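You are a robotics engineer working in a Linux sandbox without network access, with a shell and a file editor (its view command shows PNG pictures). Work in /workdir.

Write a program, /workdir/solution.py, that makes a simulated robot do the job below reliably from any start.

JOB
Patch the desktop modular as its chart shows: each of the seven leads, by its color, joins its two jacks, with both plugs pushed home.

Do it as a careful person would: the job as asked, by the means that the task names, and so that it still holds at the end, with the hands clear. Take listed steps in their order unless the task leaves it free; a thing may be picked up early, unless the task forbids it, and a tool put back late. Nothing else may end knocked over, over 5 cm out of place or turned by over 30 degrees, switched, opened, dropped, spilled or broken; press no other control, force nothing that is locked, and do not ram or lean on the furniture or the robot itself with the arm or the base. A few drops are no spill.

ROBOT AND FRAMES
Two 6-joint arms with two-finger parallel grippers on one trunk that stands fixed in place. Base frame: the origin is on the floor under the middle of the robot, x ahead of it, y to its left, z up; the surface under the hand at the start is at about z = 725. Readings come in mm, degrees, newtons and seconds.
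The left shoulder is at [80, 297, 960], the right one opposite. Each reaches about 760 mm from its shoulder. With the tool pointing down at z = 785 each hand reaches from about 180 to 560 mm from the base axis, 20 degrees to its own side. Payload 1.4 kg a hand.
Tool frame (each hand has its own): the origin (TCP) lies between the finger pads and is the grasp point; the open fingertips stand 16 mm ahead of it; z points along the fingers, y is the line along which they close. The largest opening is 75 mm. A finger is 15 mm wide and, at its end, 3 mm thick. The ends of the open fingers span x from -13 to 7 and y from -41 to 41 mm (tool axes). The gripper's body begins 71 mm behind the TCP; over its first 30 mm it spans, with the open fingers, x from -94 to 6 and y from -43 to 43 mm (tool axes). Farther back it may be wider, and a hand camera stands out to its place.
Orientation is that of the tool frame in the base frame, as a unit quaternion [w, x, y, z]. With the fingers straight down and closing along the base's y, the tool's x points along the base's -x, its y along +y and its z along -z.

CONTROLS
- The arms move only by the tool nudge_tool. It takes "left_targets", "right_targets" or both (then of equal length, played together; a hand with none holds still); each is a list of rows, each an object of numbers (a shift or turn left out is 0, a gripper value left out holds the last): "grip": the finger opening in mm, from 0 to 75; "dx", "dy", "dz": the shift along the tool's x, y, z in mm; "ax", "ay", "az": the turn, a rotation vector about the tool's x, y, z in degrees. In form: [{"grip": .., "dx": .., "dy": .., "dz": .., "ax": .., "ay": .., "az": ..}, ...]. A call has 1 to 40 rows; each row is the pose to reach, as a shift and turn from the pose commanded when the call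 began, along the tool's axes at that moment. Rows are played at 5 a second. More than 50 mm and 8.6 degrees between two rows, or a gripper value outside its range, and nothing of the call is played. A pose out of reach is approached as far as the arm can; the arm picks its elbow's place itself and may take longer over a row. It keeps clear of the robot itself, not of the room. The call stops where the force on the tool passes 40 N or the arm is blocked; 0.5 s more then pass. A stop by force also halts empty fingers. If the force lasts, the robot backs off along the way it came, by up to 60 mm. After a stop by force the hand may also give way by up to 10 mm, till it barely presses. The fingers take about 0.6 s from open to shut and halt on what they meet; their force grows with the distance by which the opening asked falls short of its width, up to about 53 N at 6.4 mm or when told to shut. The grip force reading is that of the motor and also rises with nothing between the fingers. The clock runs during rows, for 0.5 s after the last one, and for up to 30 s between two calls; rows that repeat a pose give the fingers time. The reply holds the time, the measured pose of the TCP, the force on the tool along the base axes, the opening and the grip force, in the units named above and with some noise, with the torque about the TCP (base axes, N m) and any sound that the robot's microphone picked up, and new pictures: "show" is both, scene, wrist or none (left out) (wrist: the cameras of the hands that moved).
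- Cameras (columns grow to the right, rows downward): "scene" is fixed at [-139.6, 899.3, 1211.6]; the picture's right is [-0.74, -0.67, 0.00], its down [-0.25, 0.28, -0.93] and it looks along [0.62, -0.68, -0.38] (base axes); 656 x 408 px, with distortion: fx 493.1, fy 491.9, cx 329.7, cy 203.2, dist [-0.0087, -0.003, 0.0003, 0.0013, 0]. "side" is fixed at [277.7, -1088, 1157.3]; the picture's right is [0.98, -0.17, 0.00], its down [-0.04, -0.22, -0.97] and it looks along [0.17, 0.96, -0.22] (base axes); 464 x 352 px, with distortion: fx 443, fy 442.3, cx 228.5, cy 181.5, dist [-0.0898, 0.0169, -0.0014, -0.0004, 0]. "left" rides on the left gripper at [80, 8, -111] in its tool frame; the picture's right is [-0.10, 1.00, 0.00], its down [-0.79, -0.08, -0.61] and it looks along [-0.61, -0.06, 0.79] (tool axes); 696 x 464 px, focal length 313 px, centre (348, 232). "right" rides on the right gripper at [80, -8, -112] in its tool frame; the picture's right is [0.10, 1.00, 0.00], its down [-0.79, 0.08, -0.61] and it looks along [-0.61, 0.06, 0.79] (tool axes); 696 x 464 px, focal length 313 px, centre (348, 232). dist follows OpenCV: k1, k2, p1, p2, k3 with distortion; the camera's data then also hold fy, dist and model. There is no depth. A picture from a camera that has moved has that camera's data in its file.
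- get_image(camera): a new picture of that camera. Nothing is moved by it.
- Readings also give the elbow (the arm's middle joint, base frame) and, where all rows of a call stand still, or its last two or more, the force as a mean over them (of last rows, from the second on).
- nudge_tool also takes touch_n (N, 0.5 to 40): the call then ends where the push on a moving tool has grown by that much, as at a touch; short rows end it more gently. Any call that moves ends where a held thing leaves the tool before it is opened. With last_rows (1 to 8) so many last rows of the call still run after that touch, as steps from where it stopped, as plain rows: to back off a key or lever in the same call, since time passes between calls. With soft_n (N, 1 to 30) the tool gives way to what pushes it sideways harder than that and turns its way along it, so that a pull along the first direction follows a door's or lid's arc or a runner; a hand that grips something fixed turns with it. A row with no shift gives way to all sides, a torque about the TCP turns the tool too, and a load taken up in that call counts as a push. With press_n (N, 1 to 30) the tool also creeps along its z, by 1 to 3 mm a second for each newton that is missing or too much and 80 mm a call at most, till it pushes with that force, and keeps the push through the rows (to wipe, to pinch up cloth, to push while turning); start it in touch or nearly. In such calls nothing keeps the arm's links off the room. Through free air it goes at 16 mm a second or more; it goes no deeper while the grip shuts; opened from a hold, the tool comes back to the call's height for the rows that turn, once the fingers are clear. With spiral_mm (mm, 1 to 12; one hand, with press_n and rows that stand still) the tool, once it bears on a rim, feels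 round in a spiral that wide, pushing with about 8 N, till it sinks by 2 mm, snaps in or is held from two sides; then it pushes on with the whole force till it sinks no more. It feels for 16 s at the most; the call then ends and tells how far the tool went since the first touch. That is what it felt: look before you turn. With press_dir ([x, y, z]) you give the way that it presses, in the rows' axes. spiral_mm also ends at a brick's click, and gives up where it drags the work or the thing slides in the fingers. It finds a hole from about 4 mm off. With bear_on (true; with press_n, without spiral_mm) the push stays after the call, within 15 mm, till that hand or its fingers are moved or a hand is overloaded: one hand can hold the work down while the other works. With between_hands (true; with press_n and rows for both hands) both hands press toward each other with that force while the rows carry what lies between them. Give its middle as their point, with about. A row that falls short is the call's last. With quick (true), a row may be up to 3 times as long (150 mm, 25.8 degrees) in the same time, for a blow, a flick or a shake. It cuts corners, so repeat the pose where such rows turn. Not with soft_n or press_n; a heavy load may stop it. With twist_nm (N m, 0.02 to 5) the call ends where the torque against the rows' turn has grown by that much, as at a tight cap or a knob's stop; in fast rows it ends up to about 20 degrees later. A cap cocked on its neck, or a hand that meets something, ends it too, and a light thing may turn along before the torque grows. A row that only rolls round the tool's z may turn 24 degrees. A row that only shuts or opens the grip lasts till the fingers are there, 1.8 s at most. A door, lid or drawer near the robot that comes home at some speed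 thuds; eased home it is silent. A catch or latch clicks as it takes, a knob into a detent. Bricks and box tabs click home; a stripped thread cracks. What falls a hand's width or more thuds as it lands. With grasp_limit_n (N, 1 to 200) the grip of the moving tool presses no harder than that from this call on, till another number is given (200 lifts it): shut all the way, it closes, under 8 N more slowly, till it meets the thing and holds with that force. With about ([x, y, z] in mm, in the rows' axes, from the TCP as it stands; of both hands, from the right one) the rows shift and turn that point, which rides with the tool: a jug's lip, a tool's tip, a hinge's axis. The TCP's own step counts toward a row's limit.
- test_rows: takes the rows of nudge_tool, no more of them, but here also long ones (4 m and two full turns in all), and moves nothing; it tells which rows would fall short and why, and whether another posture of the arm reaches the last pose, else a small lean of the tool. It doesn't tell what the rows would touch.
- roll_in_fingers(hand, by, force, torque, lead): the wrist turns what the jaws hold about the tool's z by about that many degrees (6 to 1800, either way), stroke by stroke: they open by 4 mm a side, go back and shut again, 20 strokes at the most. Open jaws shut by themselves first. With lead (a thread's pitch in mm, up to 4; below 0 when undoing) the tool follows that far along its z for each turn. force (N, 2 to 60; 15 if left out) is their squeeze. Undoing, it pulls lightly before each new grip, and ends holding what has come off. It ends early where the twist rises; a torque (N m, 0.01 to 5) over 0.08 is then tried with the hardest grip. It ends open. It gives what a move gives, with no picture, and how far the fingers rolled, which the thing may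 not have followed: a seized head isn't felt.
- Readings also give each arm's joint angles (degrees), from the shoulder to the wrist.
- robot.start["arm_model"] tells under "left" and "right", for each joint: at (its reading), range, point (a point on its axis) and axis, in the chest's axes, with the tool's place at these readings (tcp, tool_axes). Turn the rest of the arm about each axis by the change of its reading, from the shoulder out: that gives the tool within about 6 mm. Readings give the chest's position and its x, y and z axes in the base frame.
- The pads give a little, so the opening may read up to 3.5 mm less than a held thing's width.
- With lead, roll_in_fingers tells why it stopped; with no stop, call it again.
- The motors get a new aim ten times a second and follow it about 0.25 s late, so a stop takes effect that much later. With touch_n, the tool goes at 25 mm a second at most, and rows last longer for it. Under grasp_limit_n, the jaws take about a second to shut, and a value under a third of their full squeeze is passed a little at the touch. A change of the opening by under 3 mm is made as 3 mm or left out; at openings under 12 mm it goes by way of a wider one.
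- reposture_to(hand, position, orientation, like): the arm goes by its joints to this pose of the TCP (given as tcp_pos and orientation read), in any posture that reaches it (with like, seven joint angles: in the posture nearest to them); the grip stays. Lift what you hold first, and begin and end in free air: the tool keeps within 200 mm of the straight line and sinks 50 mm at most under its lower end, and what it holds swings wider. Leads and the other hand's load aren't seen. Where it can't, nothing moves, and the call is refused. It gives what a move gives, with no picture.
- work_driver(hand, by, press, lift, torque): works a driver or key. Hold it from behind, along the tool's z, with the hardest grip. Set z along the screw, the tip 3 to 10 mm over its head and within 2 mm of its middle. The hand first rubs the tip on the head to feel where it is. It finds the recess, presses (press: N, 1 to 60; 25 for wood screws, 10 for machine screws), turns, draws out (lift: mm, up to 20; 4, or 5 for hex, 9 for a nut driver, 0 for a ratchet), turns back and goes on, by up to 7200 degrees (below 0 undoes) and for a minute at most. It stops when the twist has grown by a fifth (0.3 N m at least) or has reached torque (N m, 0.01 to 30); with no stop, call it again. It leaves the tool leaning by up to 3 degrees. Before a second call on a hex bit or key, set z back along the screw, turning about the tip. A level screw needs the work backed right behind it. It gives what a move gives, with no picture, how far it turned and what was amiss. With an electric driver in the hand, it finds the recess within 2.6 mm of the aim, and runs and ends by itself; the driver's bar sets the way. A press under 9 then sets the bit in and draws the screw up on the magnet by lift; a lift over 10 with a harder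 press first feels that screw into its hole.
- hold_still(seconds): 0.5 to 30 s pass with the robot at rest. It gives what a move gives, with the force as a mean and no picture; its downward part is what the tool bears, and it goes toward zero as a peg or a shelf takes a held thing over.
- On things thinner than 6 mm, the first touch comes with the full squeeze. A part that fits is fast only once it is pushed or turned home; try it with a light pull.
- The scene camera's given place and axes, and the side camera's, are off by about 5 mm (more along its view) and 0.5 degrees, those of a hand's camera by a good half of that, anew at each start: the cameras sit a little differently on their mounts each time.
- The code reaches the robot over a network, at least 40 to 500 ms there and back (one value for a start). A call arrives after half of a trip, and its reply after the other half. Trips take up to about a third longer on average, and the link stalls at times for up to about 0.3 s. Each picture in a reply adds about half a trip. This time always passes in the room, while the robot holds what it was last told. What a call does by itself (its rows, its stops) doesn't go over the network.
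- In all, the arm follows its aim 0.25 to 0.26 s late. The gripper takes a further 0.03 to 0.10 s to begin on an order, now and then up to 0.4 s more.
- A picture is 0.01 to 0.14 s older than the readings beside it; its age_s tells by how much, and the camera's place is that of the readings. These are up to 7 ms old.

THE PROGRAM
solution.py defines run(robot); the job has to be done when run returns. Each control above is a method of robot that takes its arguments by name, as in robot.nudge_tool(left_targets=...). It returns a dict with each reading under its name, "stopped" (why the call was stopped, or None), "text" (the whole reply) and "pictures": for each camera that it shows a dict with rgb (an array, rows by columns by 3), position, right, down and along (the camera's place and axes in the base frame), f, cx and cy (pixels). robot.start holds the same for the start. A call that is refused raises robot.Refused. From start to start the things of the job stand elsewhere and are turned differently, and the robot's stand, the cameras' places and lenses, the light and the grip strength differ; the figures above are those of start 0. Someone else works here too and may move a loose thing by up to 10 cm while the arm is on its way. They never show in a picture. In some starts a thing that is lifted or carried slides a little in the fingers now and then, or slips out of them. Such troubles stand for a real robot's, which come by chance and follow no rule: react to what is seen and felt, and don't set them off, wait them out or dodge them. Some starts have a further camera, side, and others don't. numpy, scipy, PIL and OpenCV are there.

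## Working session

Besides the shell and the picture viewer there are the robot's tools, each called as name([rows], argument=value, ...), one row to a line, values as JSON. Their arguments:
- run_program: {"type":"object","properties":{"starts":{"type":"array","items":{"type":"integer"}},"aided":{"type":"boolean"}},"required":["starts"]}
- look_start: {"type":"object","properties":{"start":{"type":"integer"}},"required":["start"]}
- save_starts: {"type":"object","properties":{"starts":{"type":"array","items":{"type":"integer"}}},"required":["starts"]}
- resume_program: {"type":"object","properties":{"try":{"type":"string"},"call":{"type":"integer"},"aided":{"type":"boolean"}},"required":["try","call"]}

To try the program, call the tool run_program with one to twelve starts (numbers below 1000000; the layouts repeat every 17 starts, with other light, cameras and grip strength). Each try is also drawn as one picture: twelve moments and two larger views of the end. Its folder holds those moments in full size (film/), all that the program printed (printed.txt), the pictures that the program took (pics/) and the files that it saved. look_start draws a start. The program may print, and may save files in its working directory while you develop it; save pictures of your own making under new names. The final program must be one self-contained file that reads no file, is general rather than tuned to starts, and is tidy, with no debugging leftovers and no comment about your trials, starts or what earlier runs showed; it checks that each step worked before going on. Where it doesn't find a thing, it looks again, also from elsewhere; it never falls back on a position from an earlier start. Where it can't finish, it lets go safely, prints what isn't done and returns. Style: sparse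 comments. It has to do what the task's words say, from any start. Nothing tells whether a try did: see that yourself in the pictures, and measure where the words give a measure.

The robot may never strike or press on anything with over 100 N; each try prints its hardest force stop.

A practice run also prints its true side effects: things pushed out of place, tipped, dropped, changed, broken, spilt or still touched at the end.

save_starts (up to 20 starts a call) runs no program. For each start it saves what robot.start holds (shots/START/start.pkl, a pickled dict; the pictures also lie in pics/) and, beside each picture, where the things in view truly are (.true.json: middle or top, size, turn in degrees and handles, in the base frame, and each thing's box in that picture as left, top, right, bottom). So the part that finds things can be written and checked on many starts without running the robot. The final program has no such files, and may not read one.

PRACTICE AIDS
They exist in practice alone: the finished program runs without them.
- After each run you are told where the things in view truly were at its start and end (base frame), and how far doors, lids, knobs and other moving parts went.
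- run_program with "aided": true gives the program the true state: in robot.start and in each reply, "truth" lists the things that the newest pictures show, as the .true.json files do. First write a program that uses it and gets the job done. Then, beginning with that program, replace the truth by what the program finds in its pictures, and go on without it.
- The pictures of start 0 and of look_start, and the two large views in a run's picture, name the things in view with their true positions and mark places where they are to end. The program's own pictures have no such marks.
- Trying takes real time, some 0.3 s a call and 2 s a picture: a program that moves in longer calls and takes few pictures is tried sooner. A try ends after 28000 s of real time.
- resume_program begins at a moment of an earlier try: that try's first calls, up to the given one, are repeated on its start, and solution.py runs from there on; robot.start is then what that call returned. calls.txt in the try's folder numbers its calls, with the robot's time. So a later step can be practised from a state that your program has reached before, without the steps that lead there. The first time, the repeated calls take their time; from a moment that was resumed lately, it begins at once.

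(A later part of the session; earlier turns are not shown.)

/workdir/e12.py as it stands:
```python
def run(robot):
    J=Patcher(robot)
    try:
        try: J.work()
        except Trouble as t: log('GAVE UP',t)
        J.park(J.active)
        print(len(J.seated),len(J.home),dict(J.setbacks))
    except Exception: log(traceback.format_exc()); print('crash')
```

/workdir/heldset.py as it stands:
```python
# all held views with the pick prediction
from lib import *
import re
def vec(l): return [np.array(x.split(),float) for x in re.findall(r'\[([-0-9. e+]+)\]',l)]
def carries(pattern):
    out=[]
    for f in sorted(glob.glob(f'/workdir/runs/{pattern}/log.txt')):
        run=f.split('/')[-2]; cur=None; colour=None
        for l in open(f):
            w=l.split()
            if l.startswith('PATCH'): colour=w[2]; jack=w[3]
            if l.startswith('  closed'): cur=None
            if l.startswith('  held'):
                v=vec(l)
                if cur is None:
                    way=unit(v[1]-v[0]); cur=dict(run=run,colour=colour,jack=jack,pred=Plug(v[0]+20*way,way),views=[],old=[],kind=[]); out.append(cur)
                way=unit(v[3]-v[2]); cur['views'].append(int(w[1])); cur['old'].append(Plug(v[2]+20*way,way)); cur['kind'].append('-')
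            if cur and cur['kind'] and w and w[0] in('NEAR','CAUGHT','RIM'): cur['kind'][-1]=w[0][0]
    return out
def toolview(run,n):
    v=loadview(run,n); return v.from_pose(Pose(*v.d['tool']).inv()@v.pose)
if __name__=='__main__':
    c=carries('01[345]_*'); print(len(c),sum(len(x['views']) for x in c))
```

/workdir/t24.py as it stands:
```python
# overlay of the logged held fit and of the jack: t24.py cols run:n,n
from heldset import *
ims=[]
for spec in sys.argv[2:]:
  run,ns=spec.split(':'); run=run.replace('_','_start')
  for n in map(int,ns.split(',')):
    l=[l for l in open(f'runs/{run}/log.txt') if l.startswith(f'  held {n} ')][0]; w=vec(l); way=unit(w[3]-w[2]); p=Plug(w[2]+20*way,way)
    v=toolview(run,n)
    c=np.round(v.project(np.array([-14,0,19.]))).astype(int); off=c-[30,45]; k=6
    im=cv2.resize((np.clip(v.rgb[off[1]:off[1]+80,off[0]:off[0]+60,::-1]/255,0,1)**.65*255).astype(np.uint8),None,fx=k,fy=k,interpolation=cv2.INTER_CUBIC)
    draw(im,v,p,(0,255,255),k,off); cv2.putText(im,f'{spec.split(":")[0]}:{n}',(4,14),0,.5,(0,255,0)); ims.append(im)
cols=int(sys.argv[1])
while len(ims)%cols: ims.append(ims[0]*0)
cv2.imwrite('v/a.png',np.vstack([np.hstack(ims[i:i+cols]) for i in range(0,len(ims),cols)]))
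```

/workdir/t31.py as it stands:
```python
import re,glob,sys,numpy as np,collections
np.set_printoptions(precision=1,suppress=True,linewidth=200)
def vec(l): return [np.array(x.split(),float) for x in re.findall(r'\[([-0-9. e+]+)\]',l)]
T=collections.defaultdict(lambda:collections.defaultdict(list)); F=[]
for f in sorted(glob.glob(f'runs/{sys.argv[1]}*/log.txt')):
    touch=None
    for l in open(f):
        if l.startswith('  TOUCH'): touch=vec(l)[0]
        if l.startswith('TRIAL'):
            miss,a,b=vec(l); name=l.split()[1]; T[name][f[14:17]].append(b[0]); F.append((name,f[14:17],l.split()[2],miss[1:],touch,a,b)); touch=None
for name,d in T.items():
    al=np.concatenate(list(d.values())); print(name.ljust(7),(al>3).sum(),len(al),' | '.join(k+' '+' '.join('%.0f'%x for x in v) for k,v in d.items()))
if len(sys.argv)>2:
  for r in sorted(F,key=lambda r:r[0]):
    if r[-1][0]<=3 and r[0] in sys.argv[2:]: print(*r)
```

run_program(starts=[115,101,114,112])

```text
start 115: the program ran to its end; ended at 537 s after 344 calls; force stops 0; side effects: pb orange lead a is still touched; picture: runs/018_start115/film.png
truly, at the start (base frame, mm): red synth lead middle [288.0, 571.0, 740.0]; red synth plug middle [412.0, 589.0, 744.0], turned -90.0 degrees; red synth plug middle [412.0, 552.0, 744.0], turned -90.0 degrees; orange synth lead middle [288.0, 349.0, 740.0]; orange synth plug middle [412.0, 367.0, 744.0], turned -90.0 degrees; orange synth plug middle [412.0, 330.0, 744.0], turned -90.0 degrees; yellow synth lead middle [280.0, -192.0, 740.0]; yellow synth plug middle [404.0, -170.0, 744.0], turned -88.0 degrees; yellow synth plug middle [405.0, -206.0, 744.0], turned -88.0 degrees; green synth lead middle [288.0, 423.0, 740.0];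 green synth plug middle [412.0, 441.0, 744.0], turned -90.0 degrees; green synth plug middle [412.0, 404.0, 744.0], turned -90.0 degrees; blue synth lead middle [288.0, 497.0, 740.0]; blue synth plug middle [412.0, 515.0, 744.0], turned -90.0 degrees; blue synth plug middle [412.0, 478.0, 744.0], turned -90.0 degrees; purple synth lead middle [275.0, -44.0, 740.0]
truly, at the end (base frame, mm): red synth lead middle [288.0, 571.0, 740.0]; red synth plug middle [412.0, 589.0, 744.0], turned -90.0 degrees; red synth plug middle [412.0, 552.0, 744.0], turned -90.0 degrees; orange synth lead middle [327.0, 197.0, 749.0]; orange synth plug middle [431.0, 157.0, 800.0], turned -83.0 degrees; orange synth plug middle [403.0, 316.0, 744.0], turned -27.0 degrees; yellow synth lead middle [280.0, -192.0, 740.0]; yellow synth plug middle [404.0, -170.0, 744.0], turned -88.0 degrees; yellow synth plug middle [405.0, -206.0, 744.0], turned -88.0 degrees; green synth lead middle [288.0, 423.0, 740.0]; green synth plug middle [412.0, 441.0, 744.0], turned -90.0 degrees; green synth plug middle [412.0, 404.0, 744.0], turned -90.0 degrees; blue synth lead middle [288.0, 497.0, 740.0]; blue synth plug middle [412.0, 515.0, 744.0], turned -90.0 degrees; blue synth plug middle [412.0, 478.0, 744.0], turned -90.0 degrees; purple synth lead middle [275.0, -44.0, 740.0]
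crash

start 101: the program ran to its end; ended at 661 s after 458 calls; force stops 0; side effects: none; picture: runs/018_start101/film.png
truly, at the start (base frame, mm): red synth lead middle [281.0, 467.0, 740.0]; red synth plug middle [405.0, 488.0, 744.0], turned -89.0 degrees; red synth plug middle [405.0, 450.0, 744.0], turned -89.0 degrees; orange synth lead middle [285.0, 245.0, 740.0]; orange synth plug middle [408.0, 265.0, 744.0], turned -89.0 degrees; orange synth plug middle [409.0, 229.0, 744.0], turned -89.0 degrees; yellow synth lead middle [268.0, -294.0, 740.0]; yellow synth plug middle [392.0, -273.0, 744.0], turned -89.0 degrees; yellow synth plug middle [392.0, -310.0, 744.0], turned -89.0 degrees; green synth lead middle [283.0, 319.0, 740.0]; green synth plug middle [407.0, 339.0, 744.0], turned -89.0 degrees; green synth plug middle [408.0, 303.0, 744.0], turned -89.0 degrees; blue synth lead middle [282.0, 393.0, 740.0]; blue synth plug middle [406.0, 414.0, 744.0], turned -89.0 degrees; blue synth plug middle [407.0, 376.0, 744.0], turned -89.0 degrees; purple synth lead middle [266.0, -146.0, 740.0]
truly, at the end (base frame, mm): red synth lead middle [281.0, 467.0, 740.0]; red synth plug middle [405.0, 488.0, 744.0], turned -89.0 degrees; red synth plug middle [405.0, 450.0, 744.0], turned -89.0 degrees; orange synth lead middle [380.0, 201.0, 758.0]; orange synth plug middle [505.0, 239.0, 759.0], turned -95.0 degrees; orange synth plug middle [496.0, 162.0, 800.0], turned -94.0 degrees; yellow synth lead middle [268.0, -294.0, 740.0]; yellow synth plug middle [392.0, -273.0, 744.0], turned -89.0 degrees; yellow synth plug middle [392.0, -310.0, 744.0], turned -89.0 degrees; green synth lead middle [283.0, 319.0, 740.0];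 green synth plug middle [407.0, 339.0, 744.0], turned -89.0 degrees; green synth plug middle [408.0, 303.0, 744.0], turned -89.0 degrees; blue synth lead middle [282.0, 393.0, 740.0]; blue synth plug middle [406.0, 414.0, 744.0], turned -89.0 degrees; blue synth plug middle [407.0, 376.0, 744.0], turned -89.0 degrees; purple synth lead middle [266.0, -146.0, 740.0]

start 114: the program ran to its end; ended at 668 s after 447 calls; force stops 0; side effects: none; picture: runs/018_start114/film.png
truly, at the start (base frame, mm): red synth lead middle [285.0, 570.0, 740.0]; red synth plug middle [409.0, 589.0, 744.0], turned -90.0 degrees; red synth plug middle [409.0, 551.0, 744.0], turned -90.0 degrees; orange synth lead middle [284.0, 348.0, 740.0]; orange synth plug middle [408.0, 366.0, 744.0], turned -90.0 degrees; orange synth plug middle [408.0, 330.0, 744.0], turned -90.0 degrees; yellow synth lead middle [276.0, -204.0, 740.0]; yellow synth plug middle [399.0, -182.0, 744.0], turned -88.0 degrees; yellow synth plug middle [400.0, -219.0, 744.0], turned -88.0 degrees; green synth lead middle [284.0, 422.0, 740.0]; green synth plug middle [408.0, 440.0, 744.0], turned -90.0 degrees; green synth plug middle [408.0, 404.0, 744.0], turned -90.0 degrees; blue synth lead middle [285.0, 496.0, 740.0]; blue synth plug middle [409.0, 515.0, 744.0], turned -90.0 degrees; blue synth plug middle [409.0, 477.0, 744.0], turned -90.0 degrees; purple synth lead middle [271.0, -57.0, 740.0]
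truly, at the end (base frame, mm): red synth lead middle [285.0, 570.0, 740.0]; red synth plug middle [409.0, 589.0, 744.0], turned -90.0 degrees; red synth plug middle [409.0, 551.0, 744.0], turned -90.0 degrees; orange synth lead middle [366.0, 244.0, 756.0]; orange synth plug middle [468.0, 162.0, 759.0], turned -89.0 degrees; orange synth plug middle [462.0, 323.0, 800.0], turned -89.0 degrees; yellow synth lead middle [276.0, -204.0, 740.0]; yellow synth plug middle [399.0, -182.0, 744.0], turned -88.0 degrees; yellow synth plug middle [400.0, -219.0, 744.0], turned -88.0 degrees; green synth lead middle [284.0, 422.0, 740.0]; green synth plug middle [408.0, 440.0, 744.0], turned -90.0 degrees; green synth plug middle [408.0, 404.0, 744.0], turned -90.0 degrees; blue synth lead middle [285.0, 496.0, 740.0]; blue synth plug middle [409.0, 515.0, 744.0], turned -90.0 degrees; blue synth plug middle [409.0, 477.0, 744.0], turned -90.0 degrees; purple synth lead middle [271.0, -57.0, 740.0]

start 112: the program ran to its end; ended at 525 s after 355 calls; force stops 0; side effects: none; picture: runs/018_start112/film.png
truly, at the start (base frame, mm): red synth lead middle [270.0, 611.0, 740.0]; red synth plug middle [393.0, 634.0, 744.0], turned -88.0 degrees; red synth plug middle [394.0, 597.0, 744.0], turned -88.0 degrees; orange synth lead middle [277.0, 389.0, 740.0]; orange synth plug middle [400.0, 412.0, 744.0], turned -88.0 degrees; orange synth plug middle [401.0, 375.0, 744.0], turned -88.0 degrees; yellow synth lead middle [279.0, -133.0, 740.0]; yellow synth plug middle [404.0, -115.0, 744.0], turned -90.0 degrees; yellow synth plug middle [403.0, -152.0, 744.0], turned -90.0 degrees; green synth lead middle [274.0, 463.0, 740.0]; green synth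 plug middle [398.0, 486.0, 744.0], turned -88.0 degrees; green synth plug middle [399.0, 449.0, 744.0], turned -88.0 degrees; blue synth lead middle [272.0, 537.0, 740.0]; blue synth plug middle [395.0, 560.0, 744.0], turned -88.0 degrees; blue synth plug middle [397.0, 523.0, 744.0], turned -88.0 degrees; purple synth lead middle [281.0, 15.0, 740.0]
truly, at the end (base frame, mm): red synth lead middle [270.0, 611.0, 740.0]; red synth plug middle [393.0, 634.0, 744.0], turned -88.0 degrees; red synth plug middle [394.0, 597.0, 744.0], turned -88.0 degrees; orange synth lead middle [322.0, 303.0, 739.0]; orange synth plug middle [404.0, 412.0, 744.0], turned -60.0 degrees; orange synth plug middle [466.0, 267.0, 758.0], turned -92.0 degrees; yellow synth lead middle [279.0, -133.0, 740.0]; yellow synth plug middle [404.0, -115.0, 744.0], turned -90.0 degrees; yellow synth plug middle [403.0, -152.0, 744.0], turned -90.0 degrees; green synth lead middle [274.0, 463.0, 740.0]; green synth plug middle [398.0, 486.0, 744.0], turned -88.0 degrees; green synth plug middle [399.0, 449.0, 744.0], turned -88.0 degrees; blue synth lead middle [272.0, 537.0, 740.0]; blue synth plug middle [395.0, 560.0, 744.0], turned -88.0 degrees; blue synth plug middle [397.0, 523.0, 744.0], turned -88.0 degrees; purple synth lead middle [281.0, 15.0, 740.0]
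crash
```

```bash
cd /workdir && for s in 101 112 114 115; do grep "TRIAL" runs/018_start$s/log.txt | awk '{printf "%s j%s (%s>%s), ", $2, $3, $4,$5}'; echo; done; for s in 112 115; do tail -n 2 runs/018_start$s/log.txt | cut -c1-200; done;  grep -v "cand\|creep\|fit\|local" runs/018_start115/log.txt | tail -n 62 | head -50| cut -c1-150
```

```text
p+2 j9 (16.6>24.1), p+2 j9 (16.2>23.1), p-2 j9 (16.5>26.3), p+2back j9 (11.1>23.0), p+2 j9 (17.1>23.1), p+4 j9 (16.4>23.9), p+4back j9 (15.7>24.1), p+2back j2 (18.3>23.4), p+4 j2 (13.3>25.4), p+2back j2 (16.5>23.8), p+6 j2 (17.5>26.7), p+2back j2 (16.3>24.3), p+2 j2 (19.0>25.9), p+4 j2 (16.0>26.5), 
p+4 j11 (16.9>29.3), p+6 j11 (16.1>29.3), p+8 j11 (15.4>28.6), p+4 j11 (17.1>25.9), y-8back j11 (12.9>22.1), p-8back j11 (13.7>28.9), p+6 j11 (14.2>22.4), 
p-6back j13 (15.1>25.0), y-2 j13 (19.9>22.5), p-2 j13 (15.7>23.7), y+2back j13 (20.0>22.6), p+2 j13 (19.2>24.4), p+2 j13 (19.1>23.7), p+2 j13 (18.8>23.6), p+2 j1 (17.0>25.5), p+4 j1 (15.3>29.0), p+2 j1 (14.3>24.8), p+2 j1 (17.1>27.1), p+2 j1 (16.7>24.6), p+6 j1 (14.0>28.1), p+4 j1 (13.9>28.3), 
p-6back j12 (14.4>24.0), p+6 j12 (12.8>24.5), p-8back j12 (11.3>26.7), 
<run_path>.Trouble: the orange plug is not where it was seen

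<run_path>.Trouble: the orange plug did not go into its jack

 GAP 28 orange 12 [-24.16   0.7   -0.37] b0.3 c0.0 p0.8 f0.0 r0.6 t0.7 False
  regrasp 0.0 [-0.58  0.29 -0.45] [-6.4  0.5  4.9]
 GAP 29 orange 12 [-24.75   1.13  -0.25] b0.4 c0.0 p0.6 f0.0 r0.5 t0.8 False
 GAP 30 orange 12 [-10.63   1.88  -0.82] b0.0 c0.5 p0.6 f0.0 r0.1 t0.9 False
 GAP 31 orange 12 [-24.51  -1.28  -0.78] b0.7 c0.0 p0.6 f0.0 r0.6 t0.8 False
 GAP 32 orange 12 [-24.07   1.    -0.35] b0.3 c0.0 p0.8 f0.0 r0.5 t0.8 False
  regrasp 0.0 [-0.11 -0.22  0.21] [-6.1  1.4  4.5]
 hover 34 orange [-22.15  39.16 -35.49] yaw -2.7 pitch 2.8 moved [ 2.29 -0.18  1.05] ease 2.6959403318591804
  above [-0.5   0.82 -6.65] [-2.3  1.   2.1]
  down [ 2.19 -0.15  0.81] [-0.1 -0.1  1.6]
  closed 12.6 [ 2.02 -1.45  0.9 ] [-0.6  1.2  3.6]
  held 35 12.6 pred [-2.87  0.   12.56] [-43.91  -0.    41.11] seen [-1.03  0.   13.37] [-45.43   0.    36.36]
  held 36 12.6 pred [-2.87  0.   12.56] [-43.91  -0.    41.11] seen [-1.2  0.  13.1] [-44.52   0.    38.07]
  NEAR [-10.03   1.79  -2.69] [-10.45   1.74  -5.35]
  TOUCH [-0.52 -0.99 -0.65]
   press 3 [ 0.53 -0.41 -0.25] [-6.6  1.6  0.7]
   press 4 [ 4.6  -2.5  -8.11] [-2.8  2.6 -3.9]
  ENTER False [ 4.6  -2.5  -8.11]
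  held 37 12.6 pred [-2.87  0.   12.56] [-43.91  -0.    41.11] seen [-0.41  0.   13.03] [-44.41   0.    36.78]
  NEAR [-8.18 -0.62  0.1 ] [-8.64 -0.41  1.  ]
  TOUCH [-1.26 -0.62 -0.56]
   press 3 [-0.66 -0.77 -0.35] [-6.8  0.4  1.3]
   press 4 [ 4.3  -2.35 -7.16] [-2.5  2.  -3.9]
  ENTER False [ 4.3  -2.35 -7.16]
  held 38 12.6 pred [-2.87  0.   12.56] [-43.91  -0.    41.11] seen [-0.93  0.   13.04] [-44.75   0.    37.14]
  NEAR [-9.4   0.5  -0.13] [-8.45  1.38 -0.42]
  TOUCH [-0.44 -0.58 -0.75]
   press 3 [ 0.27 -0.85 -0.24] [-7.8  0.9  0.9]
   press 4 [ 3.28 -2.44 -8.15] [-2.7  0.8 -4.6]
  ENTER False [ 3.28 -2.44 -8.15]
  held 39 12.6 pred [-2.87  0.   12.56] [-43.91  -0.    41.11] seen [-0.79  0.   13.03] [-45.    0.   36.4]
  NEAR [-7.33 -0.83  1.29] [-7.34 -0.43  1.93]
  TOUCH [-1.09  0.39 -1.06]
   press 3 [-0.29  0.22 -0.62] [-6.6  1.9  0.4]
   press 4 [ 1.71 -3.43 -6.76] [-2.7  0.9 -2.1]
  ENTER False [ 1.71 -3.43 -6.76]
  held 40 12.6 pred [-2.87  0.   12.56] [-43.91  -0.    41.11] seen [-0.98  0.   13.3 ] [-44.94   0.    37.12]
  NEAR [-9.52  1.27 -2.16] [-9.04  1.31 -2.76]
  TOUCH [-0.77 -0.26  1.21]
   press 3 [0.4  0.06 1.97] [-6.5  1.6  0.9]
   press 4 [ 4.82 -0.09 -7.3 ] [-3.3  1.3 -4.9]
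  ENTER False [ 4.82 -0.09 -7.3 ]
  held 41 12.6 pred [-2.87  0.   12.56] [-43.91  -0.    41.11] seen [-0.71  0.   13.13] [-44.34   0.    37.57]
  NEAR [-7.32 -1.09  0.67] [-7.09 -0.39 -0.16]
  TOUCH [-0.6  -0.39  1.01]
   press 3 [ 0.13 -0.45  1.36] [-5.2  1.4  0.2]
   press 4 [ 4.22 -2.24 -5.4 ] [-2.9  1.1 -4. ]
  ENTER False [ 4.22 -2.24 -5.4 ]
  held 42 12.6 pred [-2.87  0.   12.56] [-43.91  -0.    41.11] seen [-0.51  0.   13.25] [-44.76   0.    36.53]
  NEAR [-8.55  0.29 -0.25] [-8.38  0.51  0.65]
```

```bash
cd /workdir; python3 t24.py 4 018_115:35,36,37,38,39,40,41,42; grep "  fit" runs/018_start115/log.txt | tail -8; python3 t31.py 016 press | tail -5
```

```text
  fit [-7.4 -1.1 -1.1] 11.5
  fit [-4.9 -1.1 -1. ] 13.2
  fit [-6.5 -1.8 -1.3] 13.9
  fit [-6.  -1.3 -1. ] 13.8
  fit [-7.  -1.5 -1. ] 13.1
  fit [-6.4 -1.2 -1.2] 13.3
  fit [-5.6 -1.5 -1.3] 13.6
  fit [-7.1 -1.6 -1.4] 13.4
press 101 14 [-1.1  2. ] [-3.6  0.5 -2.4] [ 0.6 -1.2  2.8] [0.8 0.1 2.7]
press 106 1 [-0.8 -0.9] [-0.2  1.   0.1] [-0.3  0.4 -0.5] [-0.6 -0.3 -2.3]
press 106 14 [-0.2  0.2] [-0.9  0.4 -0.7] [-0.4  0.2  0.4] [-0.8  0.7 -0.3]
press 108 10 [-0.2  0.3] [-1.4  1.2 -1. ] [-0.8  1.3 -0.2] [-0.6  0.1 -0.5]
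press 117 14 [-0.9  0.4] [-1.1 -1.6 -0.1] [-0.7 -3.6  1.7] [-1.1 -3.   0.1]
```

View /workdir/v/a.png

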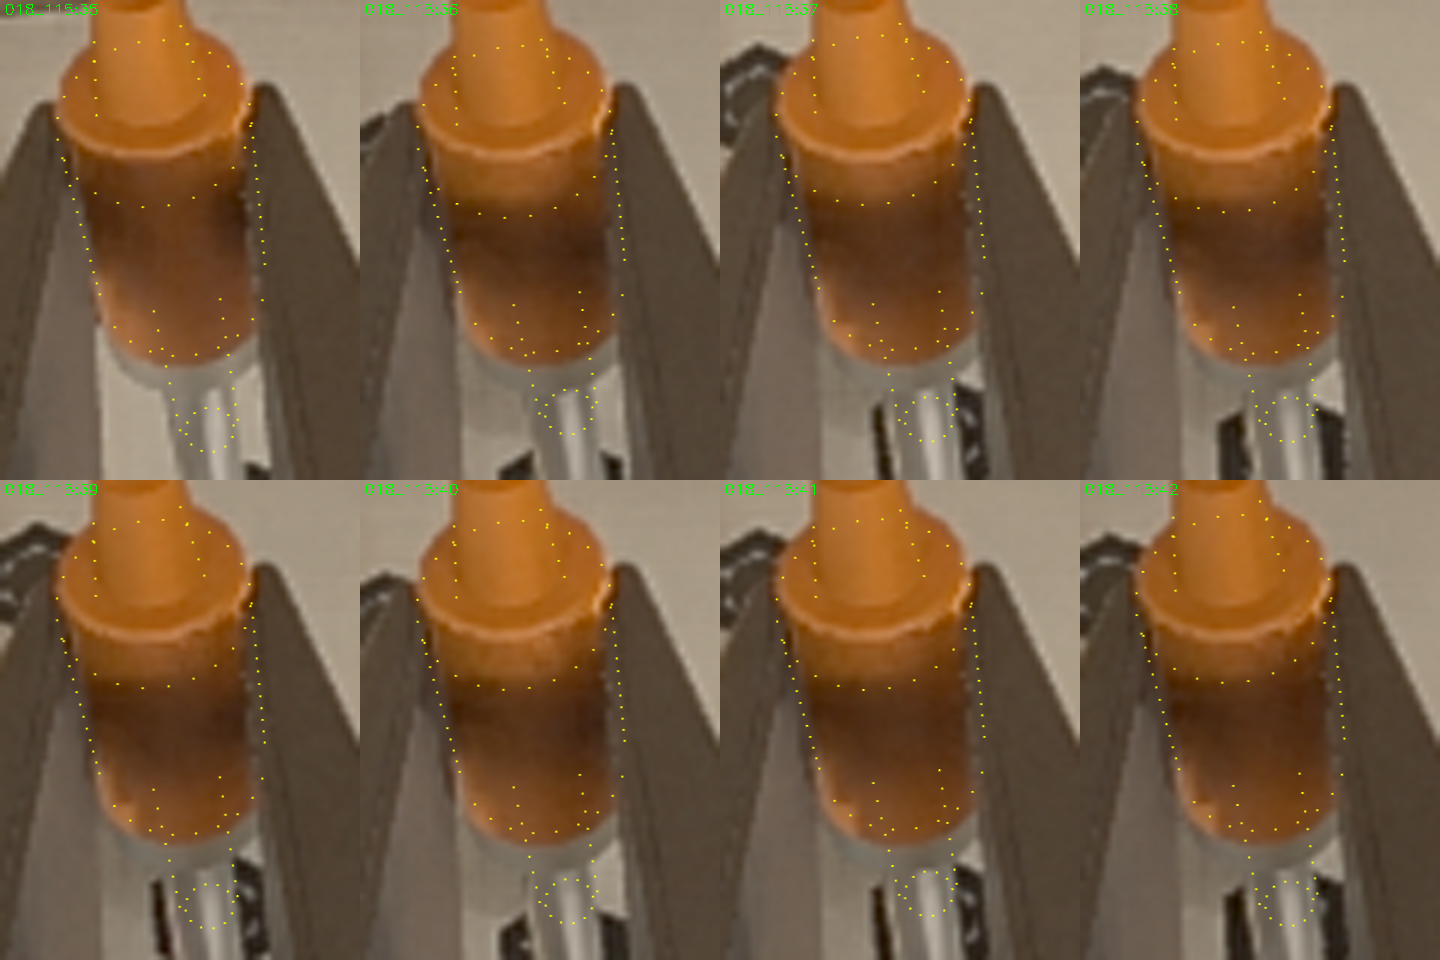

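```bash
cd /workdir && wc -l src/*.py dbg.py e12.py && cat mk.sh
```

```text
  130 src/00_base.py
   45 src/05_kin.py
  125 src/10_panel.py
   46 src/12_colour.py
   46 src/14_chart.py
  231 src/15_plug.py
  213 src/20_arm.py
  166 src/30_job.py
  432 src/40_patch.py
   31 dbg.py
    8 e12.py
 1473 total
#!/bin/bash
# usage: mk.sh [experiment.py]
cd /workdir
python3 - "$@" <<'P'
import sys,glob
parts=[open(f).read().strip('\n') for f in sorted(glob.glob('src/*.py'))]
if len(sys.argv)>1: parts+=[open('dbg.py').read(),open(sys.argv[1]).read()]
s='\n\n\n'.join(parts)+'\n'
if len(sys.argv)==1: s=''.join(l for l in s.splitlines(True) if not l.rstrip().endswith('#D'))
compile(s,'solution.py','exec')
open('solution.py','w').write(s)
P
```

```bash
cd /workdir && cat src/00_base.py src/05_kin.py src/20_arm.py
```

```text
"""Patch a desktop modular synthesizer as its chart shows.

The hand cameras guide everything: the jack panel is the reference that corrects the arms'
readings, the chart gives the connections, and each plug is found by its colour and outline.
Units are mm, radians and N unless a name says otherwise.
"""
import copy
from collections import Counter, namedtuple
from itertools import product

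import cv2
import numpy as np
from scipy import ndimage
from scipy.optimize import least_squares, linear_sum_assignment
from scipy.spatial.transform import Rotation

X, Y, Z = np.eye(3)
DEG = np.pi / 180
TABLE_Z = 725.0
MAT_Z = 737.0


def unit(v):
    return v / np.linalg.norm(v, axis=-1, keepdims=True)


def turn(rotvec):
    return cv2.Rodrigues(np.asarray(rotvec, float))[0]


def rotvec(matrix):
    return Rotation.from_matrix(matrix).as_rotvec()


def wrap(angle):
    return (angle + np.pi) % (2 * np.pi) - np.pi


def heading(yaw):
    return np.array([np.cos(yaw), np.sin(yaw), 0.0])


class Pose:
    """A rigid transform."""

    def __init__(self, R=np.eye(3), t=(0, 0, 0)):
        self.R, self.t = np.array(R, float), np.array(t, float)

    def __matmul__(self, other):
        return Pose(self.R @ other.R, self(other.t))

    def __call__(self, points):
        return np.asarray(points, float) @ self.R.T + self.t

    def inv(self):
        return Pose(self.R.T, -self.R.T @ self.t)

    def shifted(self, offset):
        return Pose(self.R, self.t + offset)

    def error_to(self, other):
        return np.r_[other.t - self.t, rotvec(other.R @ self.R.T)]

    def moved(self, twist):
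        return Pose(turn(twist[3:]) @ self.R, self.t + twist[:3])


class View:
    """A hand camera's picture with the best known pose of that camera."""

    def __init__(self, picture, gains=1.0):
        self.rgb = np.ascontiguousarray(picture["rgb"] * gains, np.float32)
        self.smooth = cv2.GaussianBlur(self.rgb, (0, 0), 0.7)
        self.gray = self.rgb.mean(axis=2)
        self.f = float(picture["f"])
        self.centre = np.array([picture["cx"], picture["cy"]], float) - 0.5
        axes = np.array([picture[k] for k in ("right", "down", "along")], float).T
        self.read = Pose(Rotation.from_matrix(axes).as_matrix(), picture["position"])
        self.pose = self.read

    def from_pose(self, pose):
        """The same picture, with its camera's pose given in another frame."""
        view = copy.copy(self)
        view.pose = pose
        return view

    def project(self, points, pose=None):
        pose = pose or self.pose
        local = (np.asarray(points) - pose.t) @ pose.R
        return self.f * local[..., :2] / np.maximum(local[..., 2:], 1.0) + self.centre

    def rays(self, pixels, pose=None):
        flat = (np.asarray(pixels, float) - self.centre) / self.f
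        return unit(np.concatenate([flat, np.ones_like(flat[..., :1])], -1)) @ (pose or self.pose).R.T

    def on_level(self, pixels, z):
        rays = self.rays(pixels)
        return self.pose.t + rays * (z - self.pose.t[2]) / np.minimum(rays[..., 2:], -1e-3)

    def sees(self, pixels, margin=2):
        size = np.array(self.gray.shape[::-1])
        return np.all((pixels >= margin) & (pixels <= size - 1 - margin), axis=-1)


def sample(image, pixels, border=cv2.BORDER_REPLICATE):
    grid = np.clip(np.asarray(pixels, np.float32), -1e4, 1e4)
    if grid.ndim == 2:
        return cv2.remap(image, grid[None], None, cv2.INTER_LINEAR, borderMode=border)[0]
    return cv2.remap(image, grid, None, cv2.INTER_LINEAR, borderMode=border)


def fit_camera(view, guess, points, pixels, prior=(30.0, 5 * DEG), scale=0.5):
    """The camera pose near guess that puts the points on their pixels, and each point's miss."""
    weights = np.repeat([0.3 / prior[0], 0.3 / prior[1]], 3)
    pose = guess
    for step in range(12):
        local = (points - pose.t) @ pose.R
        miss = pixels - view.project(points, pose)
        trust = 1 / np.sqrt(1 + (miss ** 2).sum(1) / (scale + 30 * 0.4 ** step) ** 2)
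        lens = np.zeros((len(points), 2, 3))
        lens[:, 0, 0] = lens[:, 1, 1] = view.f / local[:, 2]
        lens[:, :, 2] = -view.f * local[:, :2] / local[:, 2:] ** 2
        shift = -lens @ pose.R.T
        spin = np.cross((points - pose.t)[:, None], shift)
        rows = (np.concatenate([shift, spin], 2) * trust[:, None, None]).reshape(-1, 6)
        wanted = np.r_[(miss * trust[:, None]).ravel(), weights * pose.error_to(guess)]
        pose = pose.moved(np.linalg.lstsq(np.vstack([rows, np.diag(weights)]), wanted, rcond=None)[0])
    return pose, np.linalg.norm(pixels - view.project(points, pose), axis=1)


class Chain:
    """Kinematics of one arm."""

    JOINTS = [0, 1, 3, 4, 5, 6]
    STRAIGHTEST_ELBOW = 20 * DEG

    def __init__(self, model, chest):
        self.zero = np.array(model["at"])[self.JOINTS] * DEG
        self.limits = np.array(model["range"])[self.JOINTS] * DEG
        self.limits[2, 0] = self.STRAIGHTEST_ELBOW
        self.points = chest(np.array(model["point"])[self.JOINTS])
        self.axes = unit(np.array(model["axis"])[self.JOINTS]) @ chest.R.T
        self.tool = chest @ Pose(Rotation.from_matrix(np.array(model["tool_axes"]).T).as_matrix(), model["tcp"])

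    def forward(self, q):
        """The tool's pose and its Jacobian."""
        link, points, axes = Pose(), [], []
        for point, axis, angle in zip(self.points, self.axes, q - self.zero):
            points.append(link(point))
            axes.append(link.R @ axis)
            R = turn(axis * angle)
            link = link @ Pose(R, point - R @ point)
        tool = link @ self.tool
        return tool, np.hstack([np.cross(axes, tool.t - points), axes]).T

    def inverse(self, goal, q):
        """Joint angles nearest to the goal, and the miss that remains."""
        weight = np.repeat([1.0, 200.0], 3)
        for _ in range(40):
            tool, jacobian = self.forward(q)
            miss, jacobian = tool.error_to(goal) * weight, jacobian * weight[:, None]
            if np.linalg.norm(miss) < 0.005:
                break
            for _ in range(3):
                step = np.linalg.solve(jacobian.T @ jacobian + 25 * np.eye(6), jacobian.T @ miss)
                barred = (q <= self.limits[:, 0]) & (step < 0) | (q >= self.limits[:, 1]) & (step > 0)
                if not barred.any():
                    break
                jacobian = jacobian * ~barred
            if np.abs(step).max() < 1e-6:
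                break
            q = np.clip(q + step * min(1, 0.3 / np.abs(step).max()), *self.limits.T)
        return q, np.linalg.norm(miss)


class Trouble(Exception):
    """A step that did not work."""


def tool_axes(yaw, tilt, roll=0.0):
    """Fingers down, leaning by tilt toward the heading yaw."""
    return turn(Z * yaw) @ turn(X * roll) @ turn(-Y * tilt) @ np.diag([-1.0, 1, -1])


class Arm:
    """One arm. Its poses are true ones: the readings corrected by the offsets found from the panel."""

    PLAY = np.array([0.35, 1.4, 1.1, 1.0, 0.8, 0.7]) * DEG
    MARGIN = np.array([5, 5, 4, 3, 5, 3]) * DEG
    STIFFNESS = np.array([80, 80, 80, 14, 14, 14]) * 1000.0
    MOST_LAG = 17 * DEG

    def __init__(self, robot, side):
        start = robot.start
        self.robot, self.side = robot, side
        self.chain = Chain(start["arm_model"][side], Pose(np.array(start["chest axes"]).T, start["chest position"]))
        self.offset, self.gains, self.snaps = np.zeros(6), np.ones(3), 0
        self.note(start)
        self.mount = self.rated_mount = self.reading.inv() @ View(start["pictures"][side]).read
        self.aim, self.usual = None, self.q

    def note(self, reply):
        w, x, y, z = reply[self.side + "_orientation"]
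        self.reading = Pose(Rotation.from_quat([x, y, z, w]).as_matrix(), reply[self.side + "_tcp_pos"])
        self.q = self.chain.inverse(self.reading, np.array(reply[self.side + "_joint angles"])[Chain.JOINTS] * DEG)[0]
        self.force = np.array(reply[self.side + "_contact_force"])
        self.width = reply[self.side + "_gripper_width"]
        self.stopped = reply.get("stopped")
        self.snaps += any("heard" in line and "snap" in line for line in reply.get("text", "").splitlines())
        self.reply = reply  #D

    @property
    def pose(self):
        return self.chain.forward(self.q + self.offset)[0]

    def joints_for(self, goal, near=None):
        q, miss = self.chain.inverse(goal, (self.q if near is None else near) + self.offset)
        return q - self.offset, miss

    def slack(self, goal):
        """How far the joints stay from their limits at the goal, below zero if it is out of reach."""
        q, miss = self.joints_for(goal, self.usual)
        room = np.minimum(q - self.chain.limits[:, 0], self.chain.limits[:, 1] - q) - self.MARGIN
        return room.min() if miss < 0.5 else -1.0

    def look(self):
        reply = self.robot.get_image(camera=self.side)
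        view = View(reply["pictures"][self.side], self.gains)
        view.arm = self
        view.q = self.q = self.chain.inverse(view.read @ self.rated_mount.inv(), self.q)[0]
        view.pose = self.pose @ self.mount
        return view

    def anchor(self):
        """Make the commanded pose known again, without going anywhere."""
        goal, self.aim = self.chain.forward(self.q)[0], self.q
        x, y, z, w = Rotation.from_matrix(goal.R).as_quat()
        self.note(self.robot.reposture_to(hand=self.side, position=goal.t.tolist(), orientation=[w, x, y, z]))

    def play(self, aims, grip=None, **options):
        """Command these joint angles row by row."""
        if self.aim is None:
            self.anchor()
        rows, last = [], self.aim
        for aim in aims:
            step = self.chain.forward(last)[0].error_to(self.chain.forward(aim)[0])
            count = int(max(np.linalg.norm(step[:3]) / 45, np.linalg.norm(step[3:]) / (8 * DEG))) + 1
            rows += list(np.linspace(last, aim, count + 1)[1:])
            last = aim
        for first in range(0, len(rows), 40):
            origin, targets = self.chain.forward(self.aim)[0].inv(), []
            for self.aim in rows[first:first + 40]:
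                step = origin @ self.chain.forward(self.aim)[0]
                targets.append(dict(zip(("dx", "dy", "dz", "ax", "ay", "az"), np.r_[step.t, rotvec(step.R) / DEG].tolist())))
            if grip is not None:
                targets[0]["grip"] = float(grip)
            self.note(self.robot.nudge_tool(**{self.side + "_targets": targets}, **options))
            if self.stopped:
                self.aim = self.q if "now the measured one" in self.stopped else None
                return False
        return True

    def route(self, goals, step):
        """Joint angles along straight lines through the goals, as far as the arm can follow them."""
        path, pose = [self.q], self.pose
        for goal in goals:
            twist = pose.error_to(goal)
            count = int(max(np.linalg.norm(twist[:3]) / step, np.linalg.norm(twist[3:]) / (5 * DEG))) + 1
            for part in np.arange(1, count + 1) / count:
                q, miss = self.joints_for(pose.moved(twist * part), path[-1])
                path.append(q)
            if miss > 5: log('   short', self.side, miss, goal.t, q / DEG)  #D
            pose = goal

    def lead(self, path):
        """Aims that run ahead of a joint path by what friction holds back."""
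        return path[1:] + self.PLAY * np.clip(np.diff(path, axis=0) / (0.1 * DEG), -1, 1)

    def move(self, *goals, step=25.0, rest=1, grip=None):
        aims = self.lead(self.route(goals, step))
        if not self.play(list(aims) + [aims[-1]] * rest, grip):
            raise Trouble(f"the {self.side} arm was stopped: {self.stopped}")

    def travel(self, goal, height=870.0, **options):
        """Go to the goal by way of that height."""
        stops = [pose.shifted(Z * (height - pose.t[2])) for pose in (self.pose, goal) if pose.t[2] < height - 5]
        self.move(*stops, goal, step=35, **options)

        if self.aim is None:
            self.anchor()
        self.play([self.aim] * 3, opening)

    def creep(self, goal):
        """One small step to the goal, with each joint led by the lag that it has shown."""
        if self.aim is None:
            self.anchor()
        wanted = self.joints_for(goal)[0]
        error, lag = wanted - self.q, self.aim - self.q
        way = np.sign(error)
        engaged = way * lag > 0.5 * self.PLAY
        ahead = way * np.where(engaged, np.minimum(way * lag, 1.7 * self.PLAY), 0.8 * self.PLAY)
        moves = np.abs(error) > np.where(engaged, 0.03, 0.15) * DEG
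        return self.play([np.where(moves, wanted + ahead, self.q + np.clip(lag, -0.7 * self.PLAY, 0.7 * self.PLAY))] * 2)

    def push(self, goals, way, point, force):
        """Go on that way from each goal in turn, and press at the point with this force."""
        aims = []
        for goal in goals:
            q = self.joints_for(goal)[0]
            onward = self.joints_for(goal.shifted(3 * way), q)[0] - q
            wrench = np.r_[force, np.cross(point - goal.t, force)]
            spring = self.chain.forward(q + self.offset)[1].T @ wrench / self.STIFFNESS
            spring *= min(1, self.MOST_LAG / (np.abs(spring).max() + 1e-9))
            aims += [q + self.PLAY * np.clip(onward / (0.1 * DEG), -1, 1) + spring] * 2
        return self.play(aims)

    def relax(self):
        if self.aim is not None:
            self.play(np.linspace(self.aim, self.q, 4)[1:])

    def settle(self, goal, point=np.zeros(3), tolerance=1.0, tries=6):
        """Creep until the point, given in the tool's frame, is where the goal puts it."""
        for attempt in range(tries + 1):
            turned = np.linalg.norm(self.pose.error_to(goal)[3:])
            if np.linalg.norm(self.pose(point) - goal(point)) < tolerance and turned < 1.5 * DEG:
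                return True
            if attempt == tries or not self.creep(goal):
                return False


FINGERTIPS = np.array([[5, 39.5, 16], [5, -39.5, 16]])


def find_fingertips(views):
    """Pixels of the open fingers' tips, which stay dark while the ground behind them changes, or None."""
    gray, steps, tips = np.max([view.gray for view in views], axis=0), np.arange(-22, 22.1, 0.25), []
    for centre in views[0].project(FINGERTIPS, views[0].arm.mount):
        patch = sample(gray, centre + np.stack(np.meshgrid(steps, steps), -1))
        dark, light = np.percentile(patch, (4, 60))
        labels, _ = ndimage.label(patch < (dark + light) / 2)
        rows, columns = np.nonzero(labels == np.bincount(labels[-1], minlength=2)[1:].argmax() + 1)
        if light < dark + 25 or not len(rows) or not 0 < rows.min() < 150:
            return None
        tips.append(centre + steps[0] + 0.25 * np.array([columns[rows < rows.min() + 12].mean(), rows.min()]))
    return np.array(tips)


class Survey:
    """The panel's place and the arms' joint offsets, fitted to all views of the panel."""

    def __init__(self, arms):
        self.arms, self.sights, self.tips = arms, [], []
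        self.x = np.r_[520.0, 170.0, PANEL_Z, 0.0, np.zeros(12 * len(arms))]
        self.spread = np.r_[1e3, 1e3, 2.0, 1.0, np.tile(np.r_[
            np.array([1.2, 1.2, 1.2, 2.5, 2.5, 2.5]) * DEG, [2.5] * 3, [0.3 * DEG] * 3], len(arms))]
        self.prior = self.x.copy()

    @staticmethod
    def frame(x):
        return Pose(turn(Z * x[3]), x[:3])

    @property
    def panel(self):
        return self.frame(self.x)

    def own(self, x, arm):
        first = 4 + 12 * self.arms.index(arm)
        return x[first:first + 6], arm.rated_mount.moved(x[first + 6:first + 12])

    def misses(self, x):
        rows = []
        for arm, q, camera in self.sights:
            offset, mount = self.own(x, arm)
            tool, jacobian = arm.chain.forward(q + offset)
            rows.append(np.linalg.solve(jacobian, tool.error_to(self.frame(x) @ camera @ mount.inv())) / (0.25 * DEG))
        rows += [(view.project(FINGERTIPS, self.own(x, view.arm)[1]) - pixels).ravel() / 0.6 for view, pixels in self.tips]
        return np.concatenate(rows + [(x - self.prior) / self.spread])

    def add(self, view, camera):
        self.sights.append((view.arm, view.q, camera))
        self.refit()

    def refit(self):
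        self.x = least_squares(self.misses, self.x, x_scale=self.spread.clip(None, 10), max_nfev=12, ftol=1e-4).x
        for arm in self.arms:
            arm.offset, arm.mount = self.own(self.x, arm)
```

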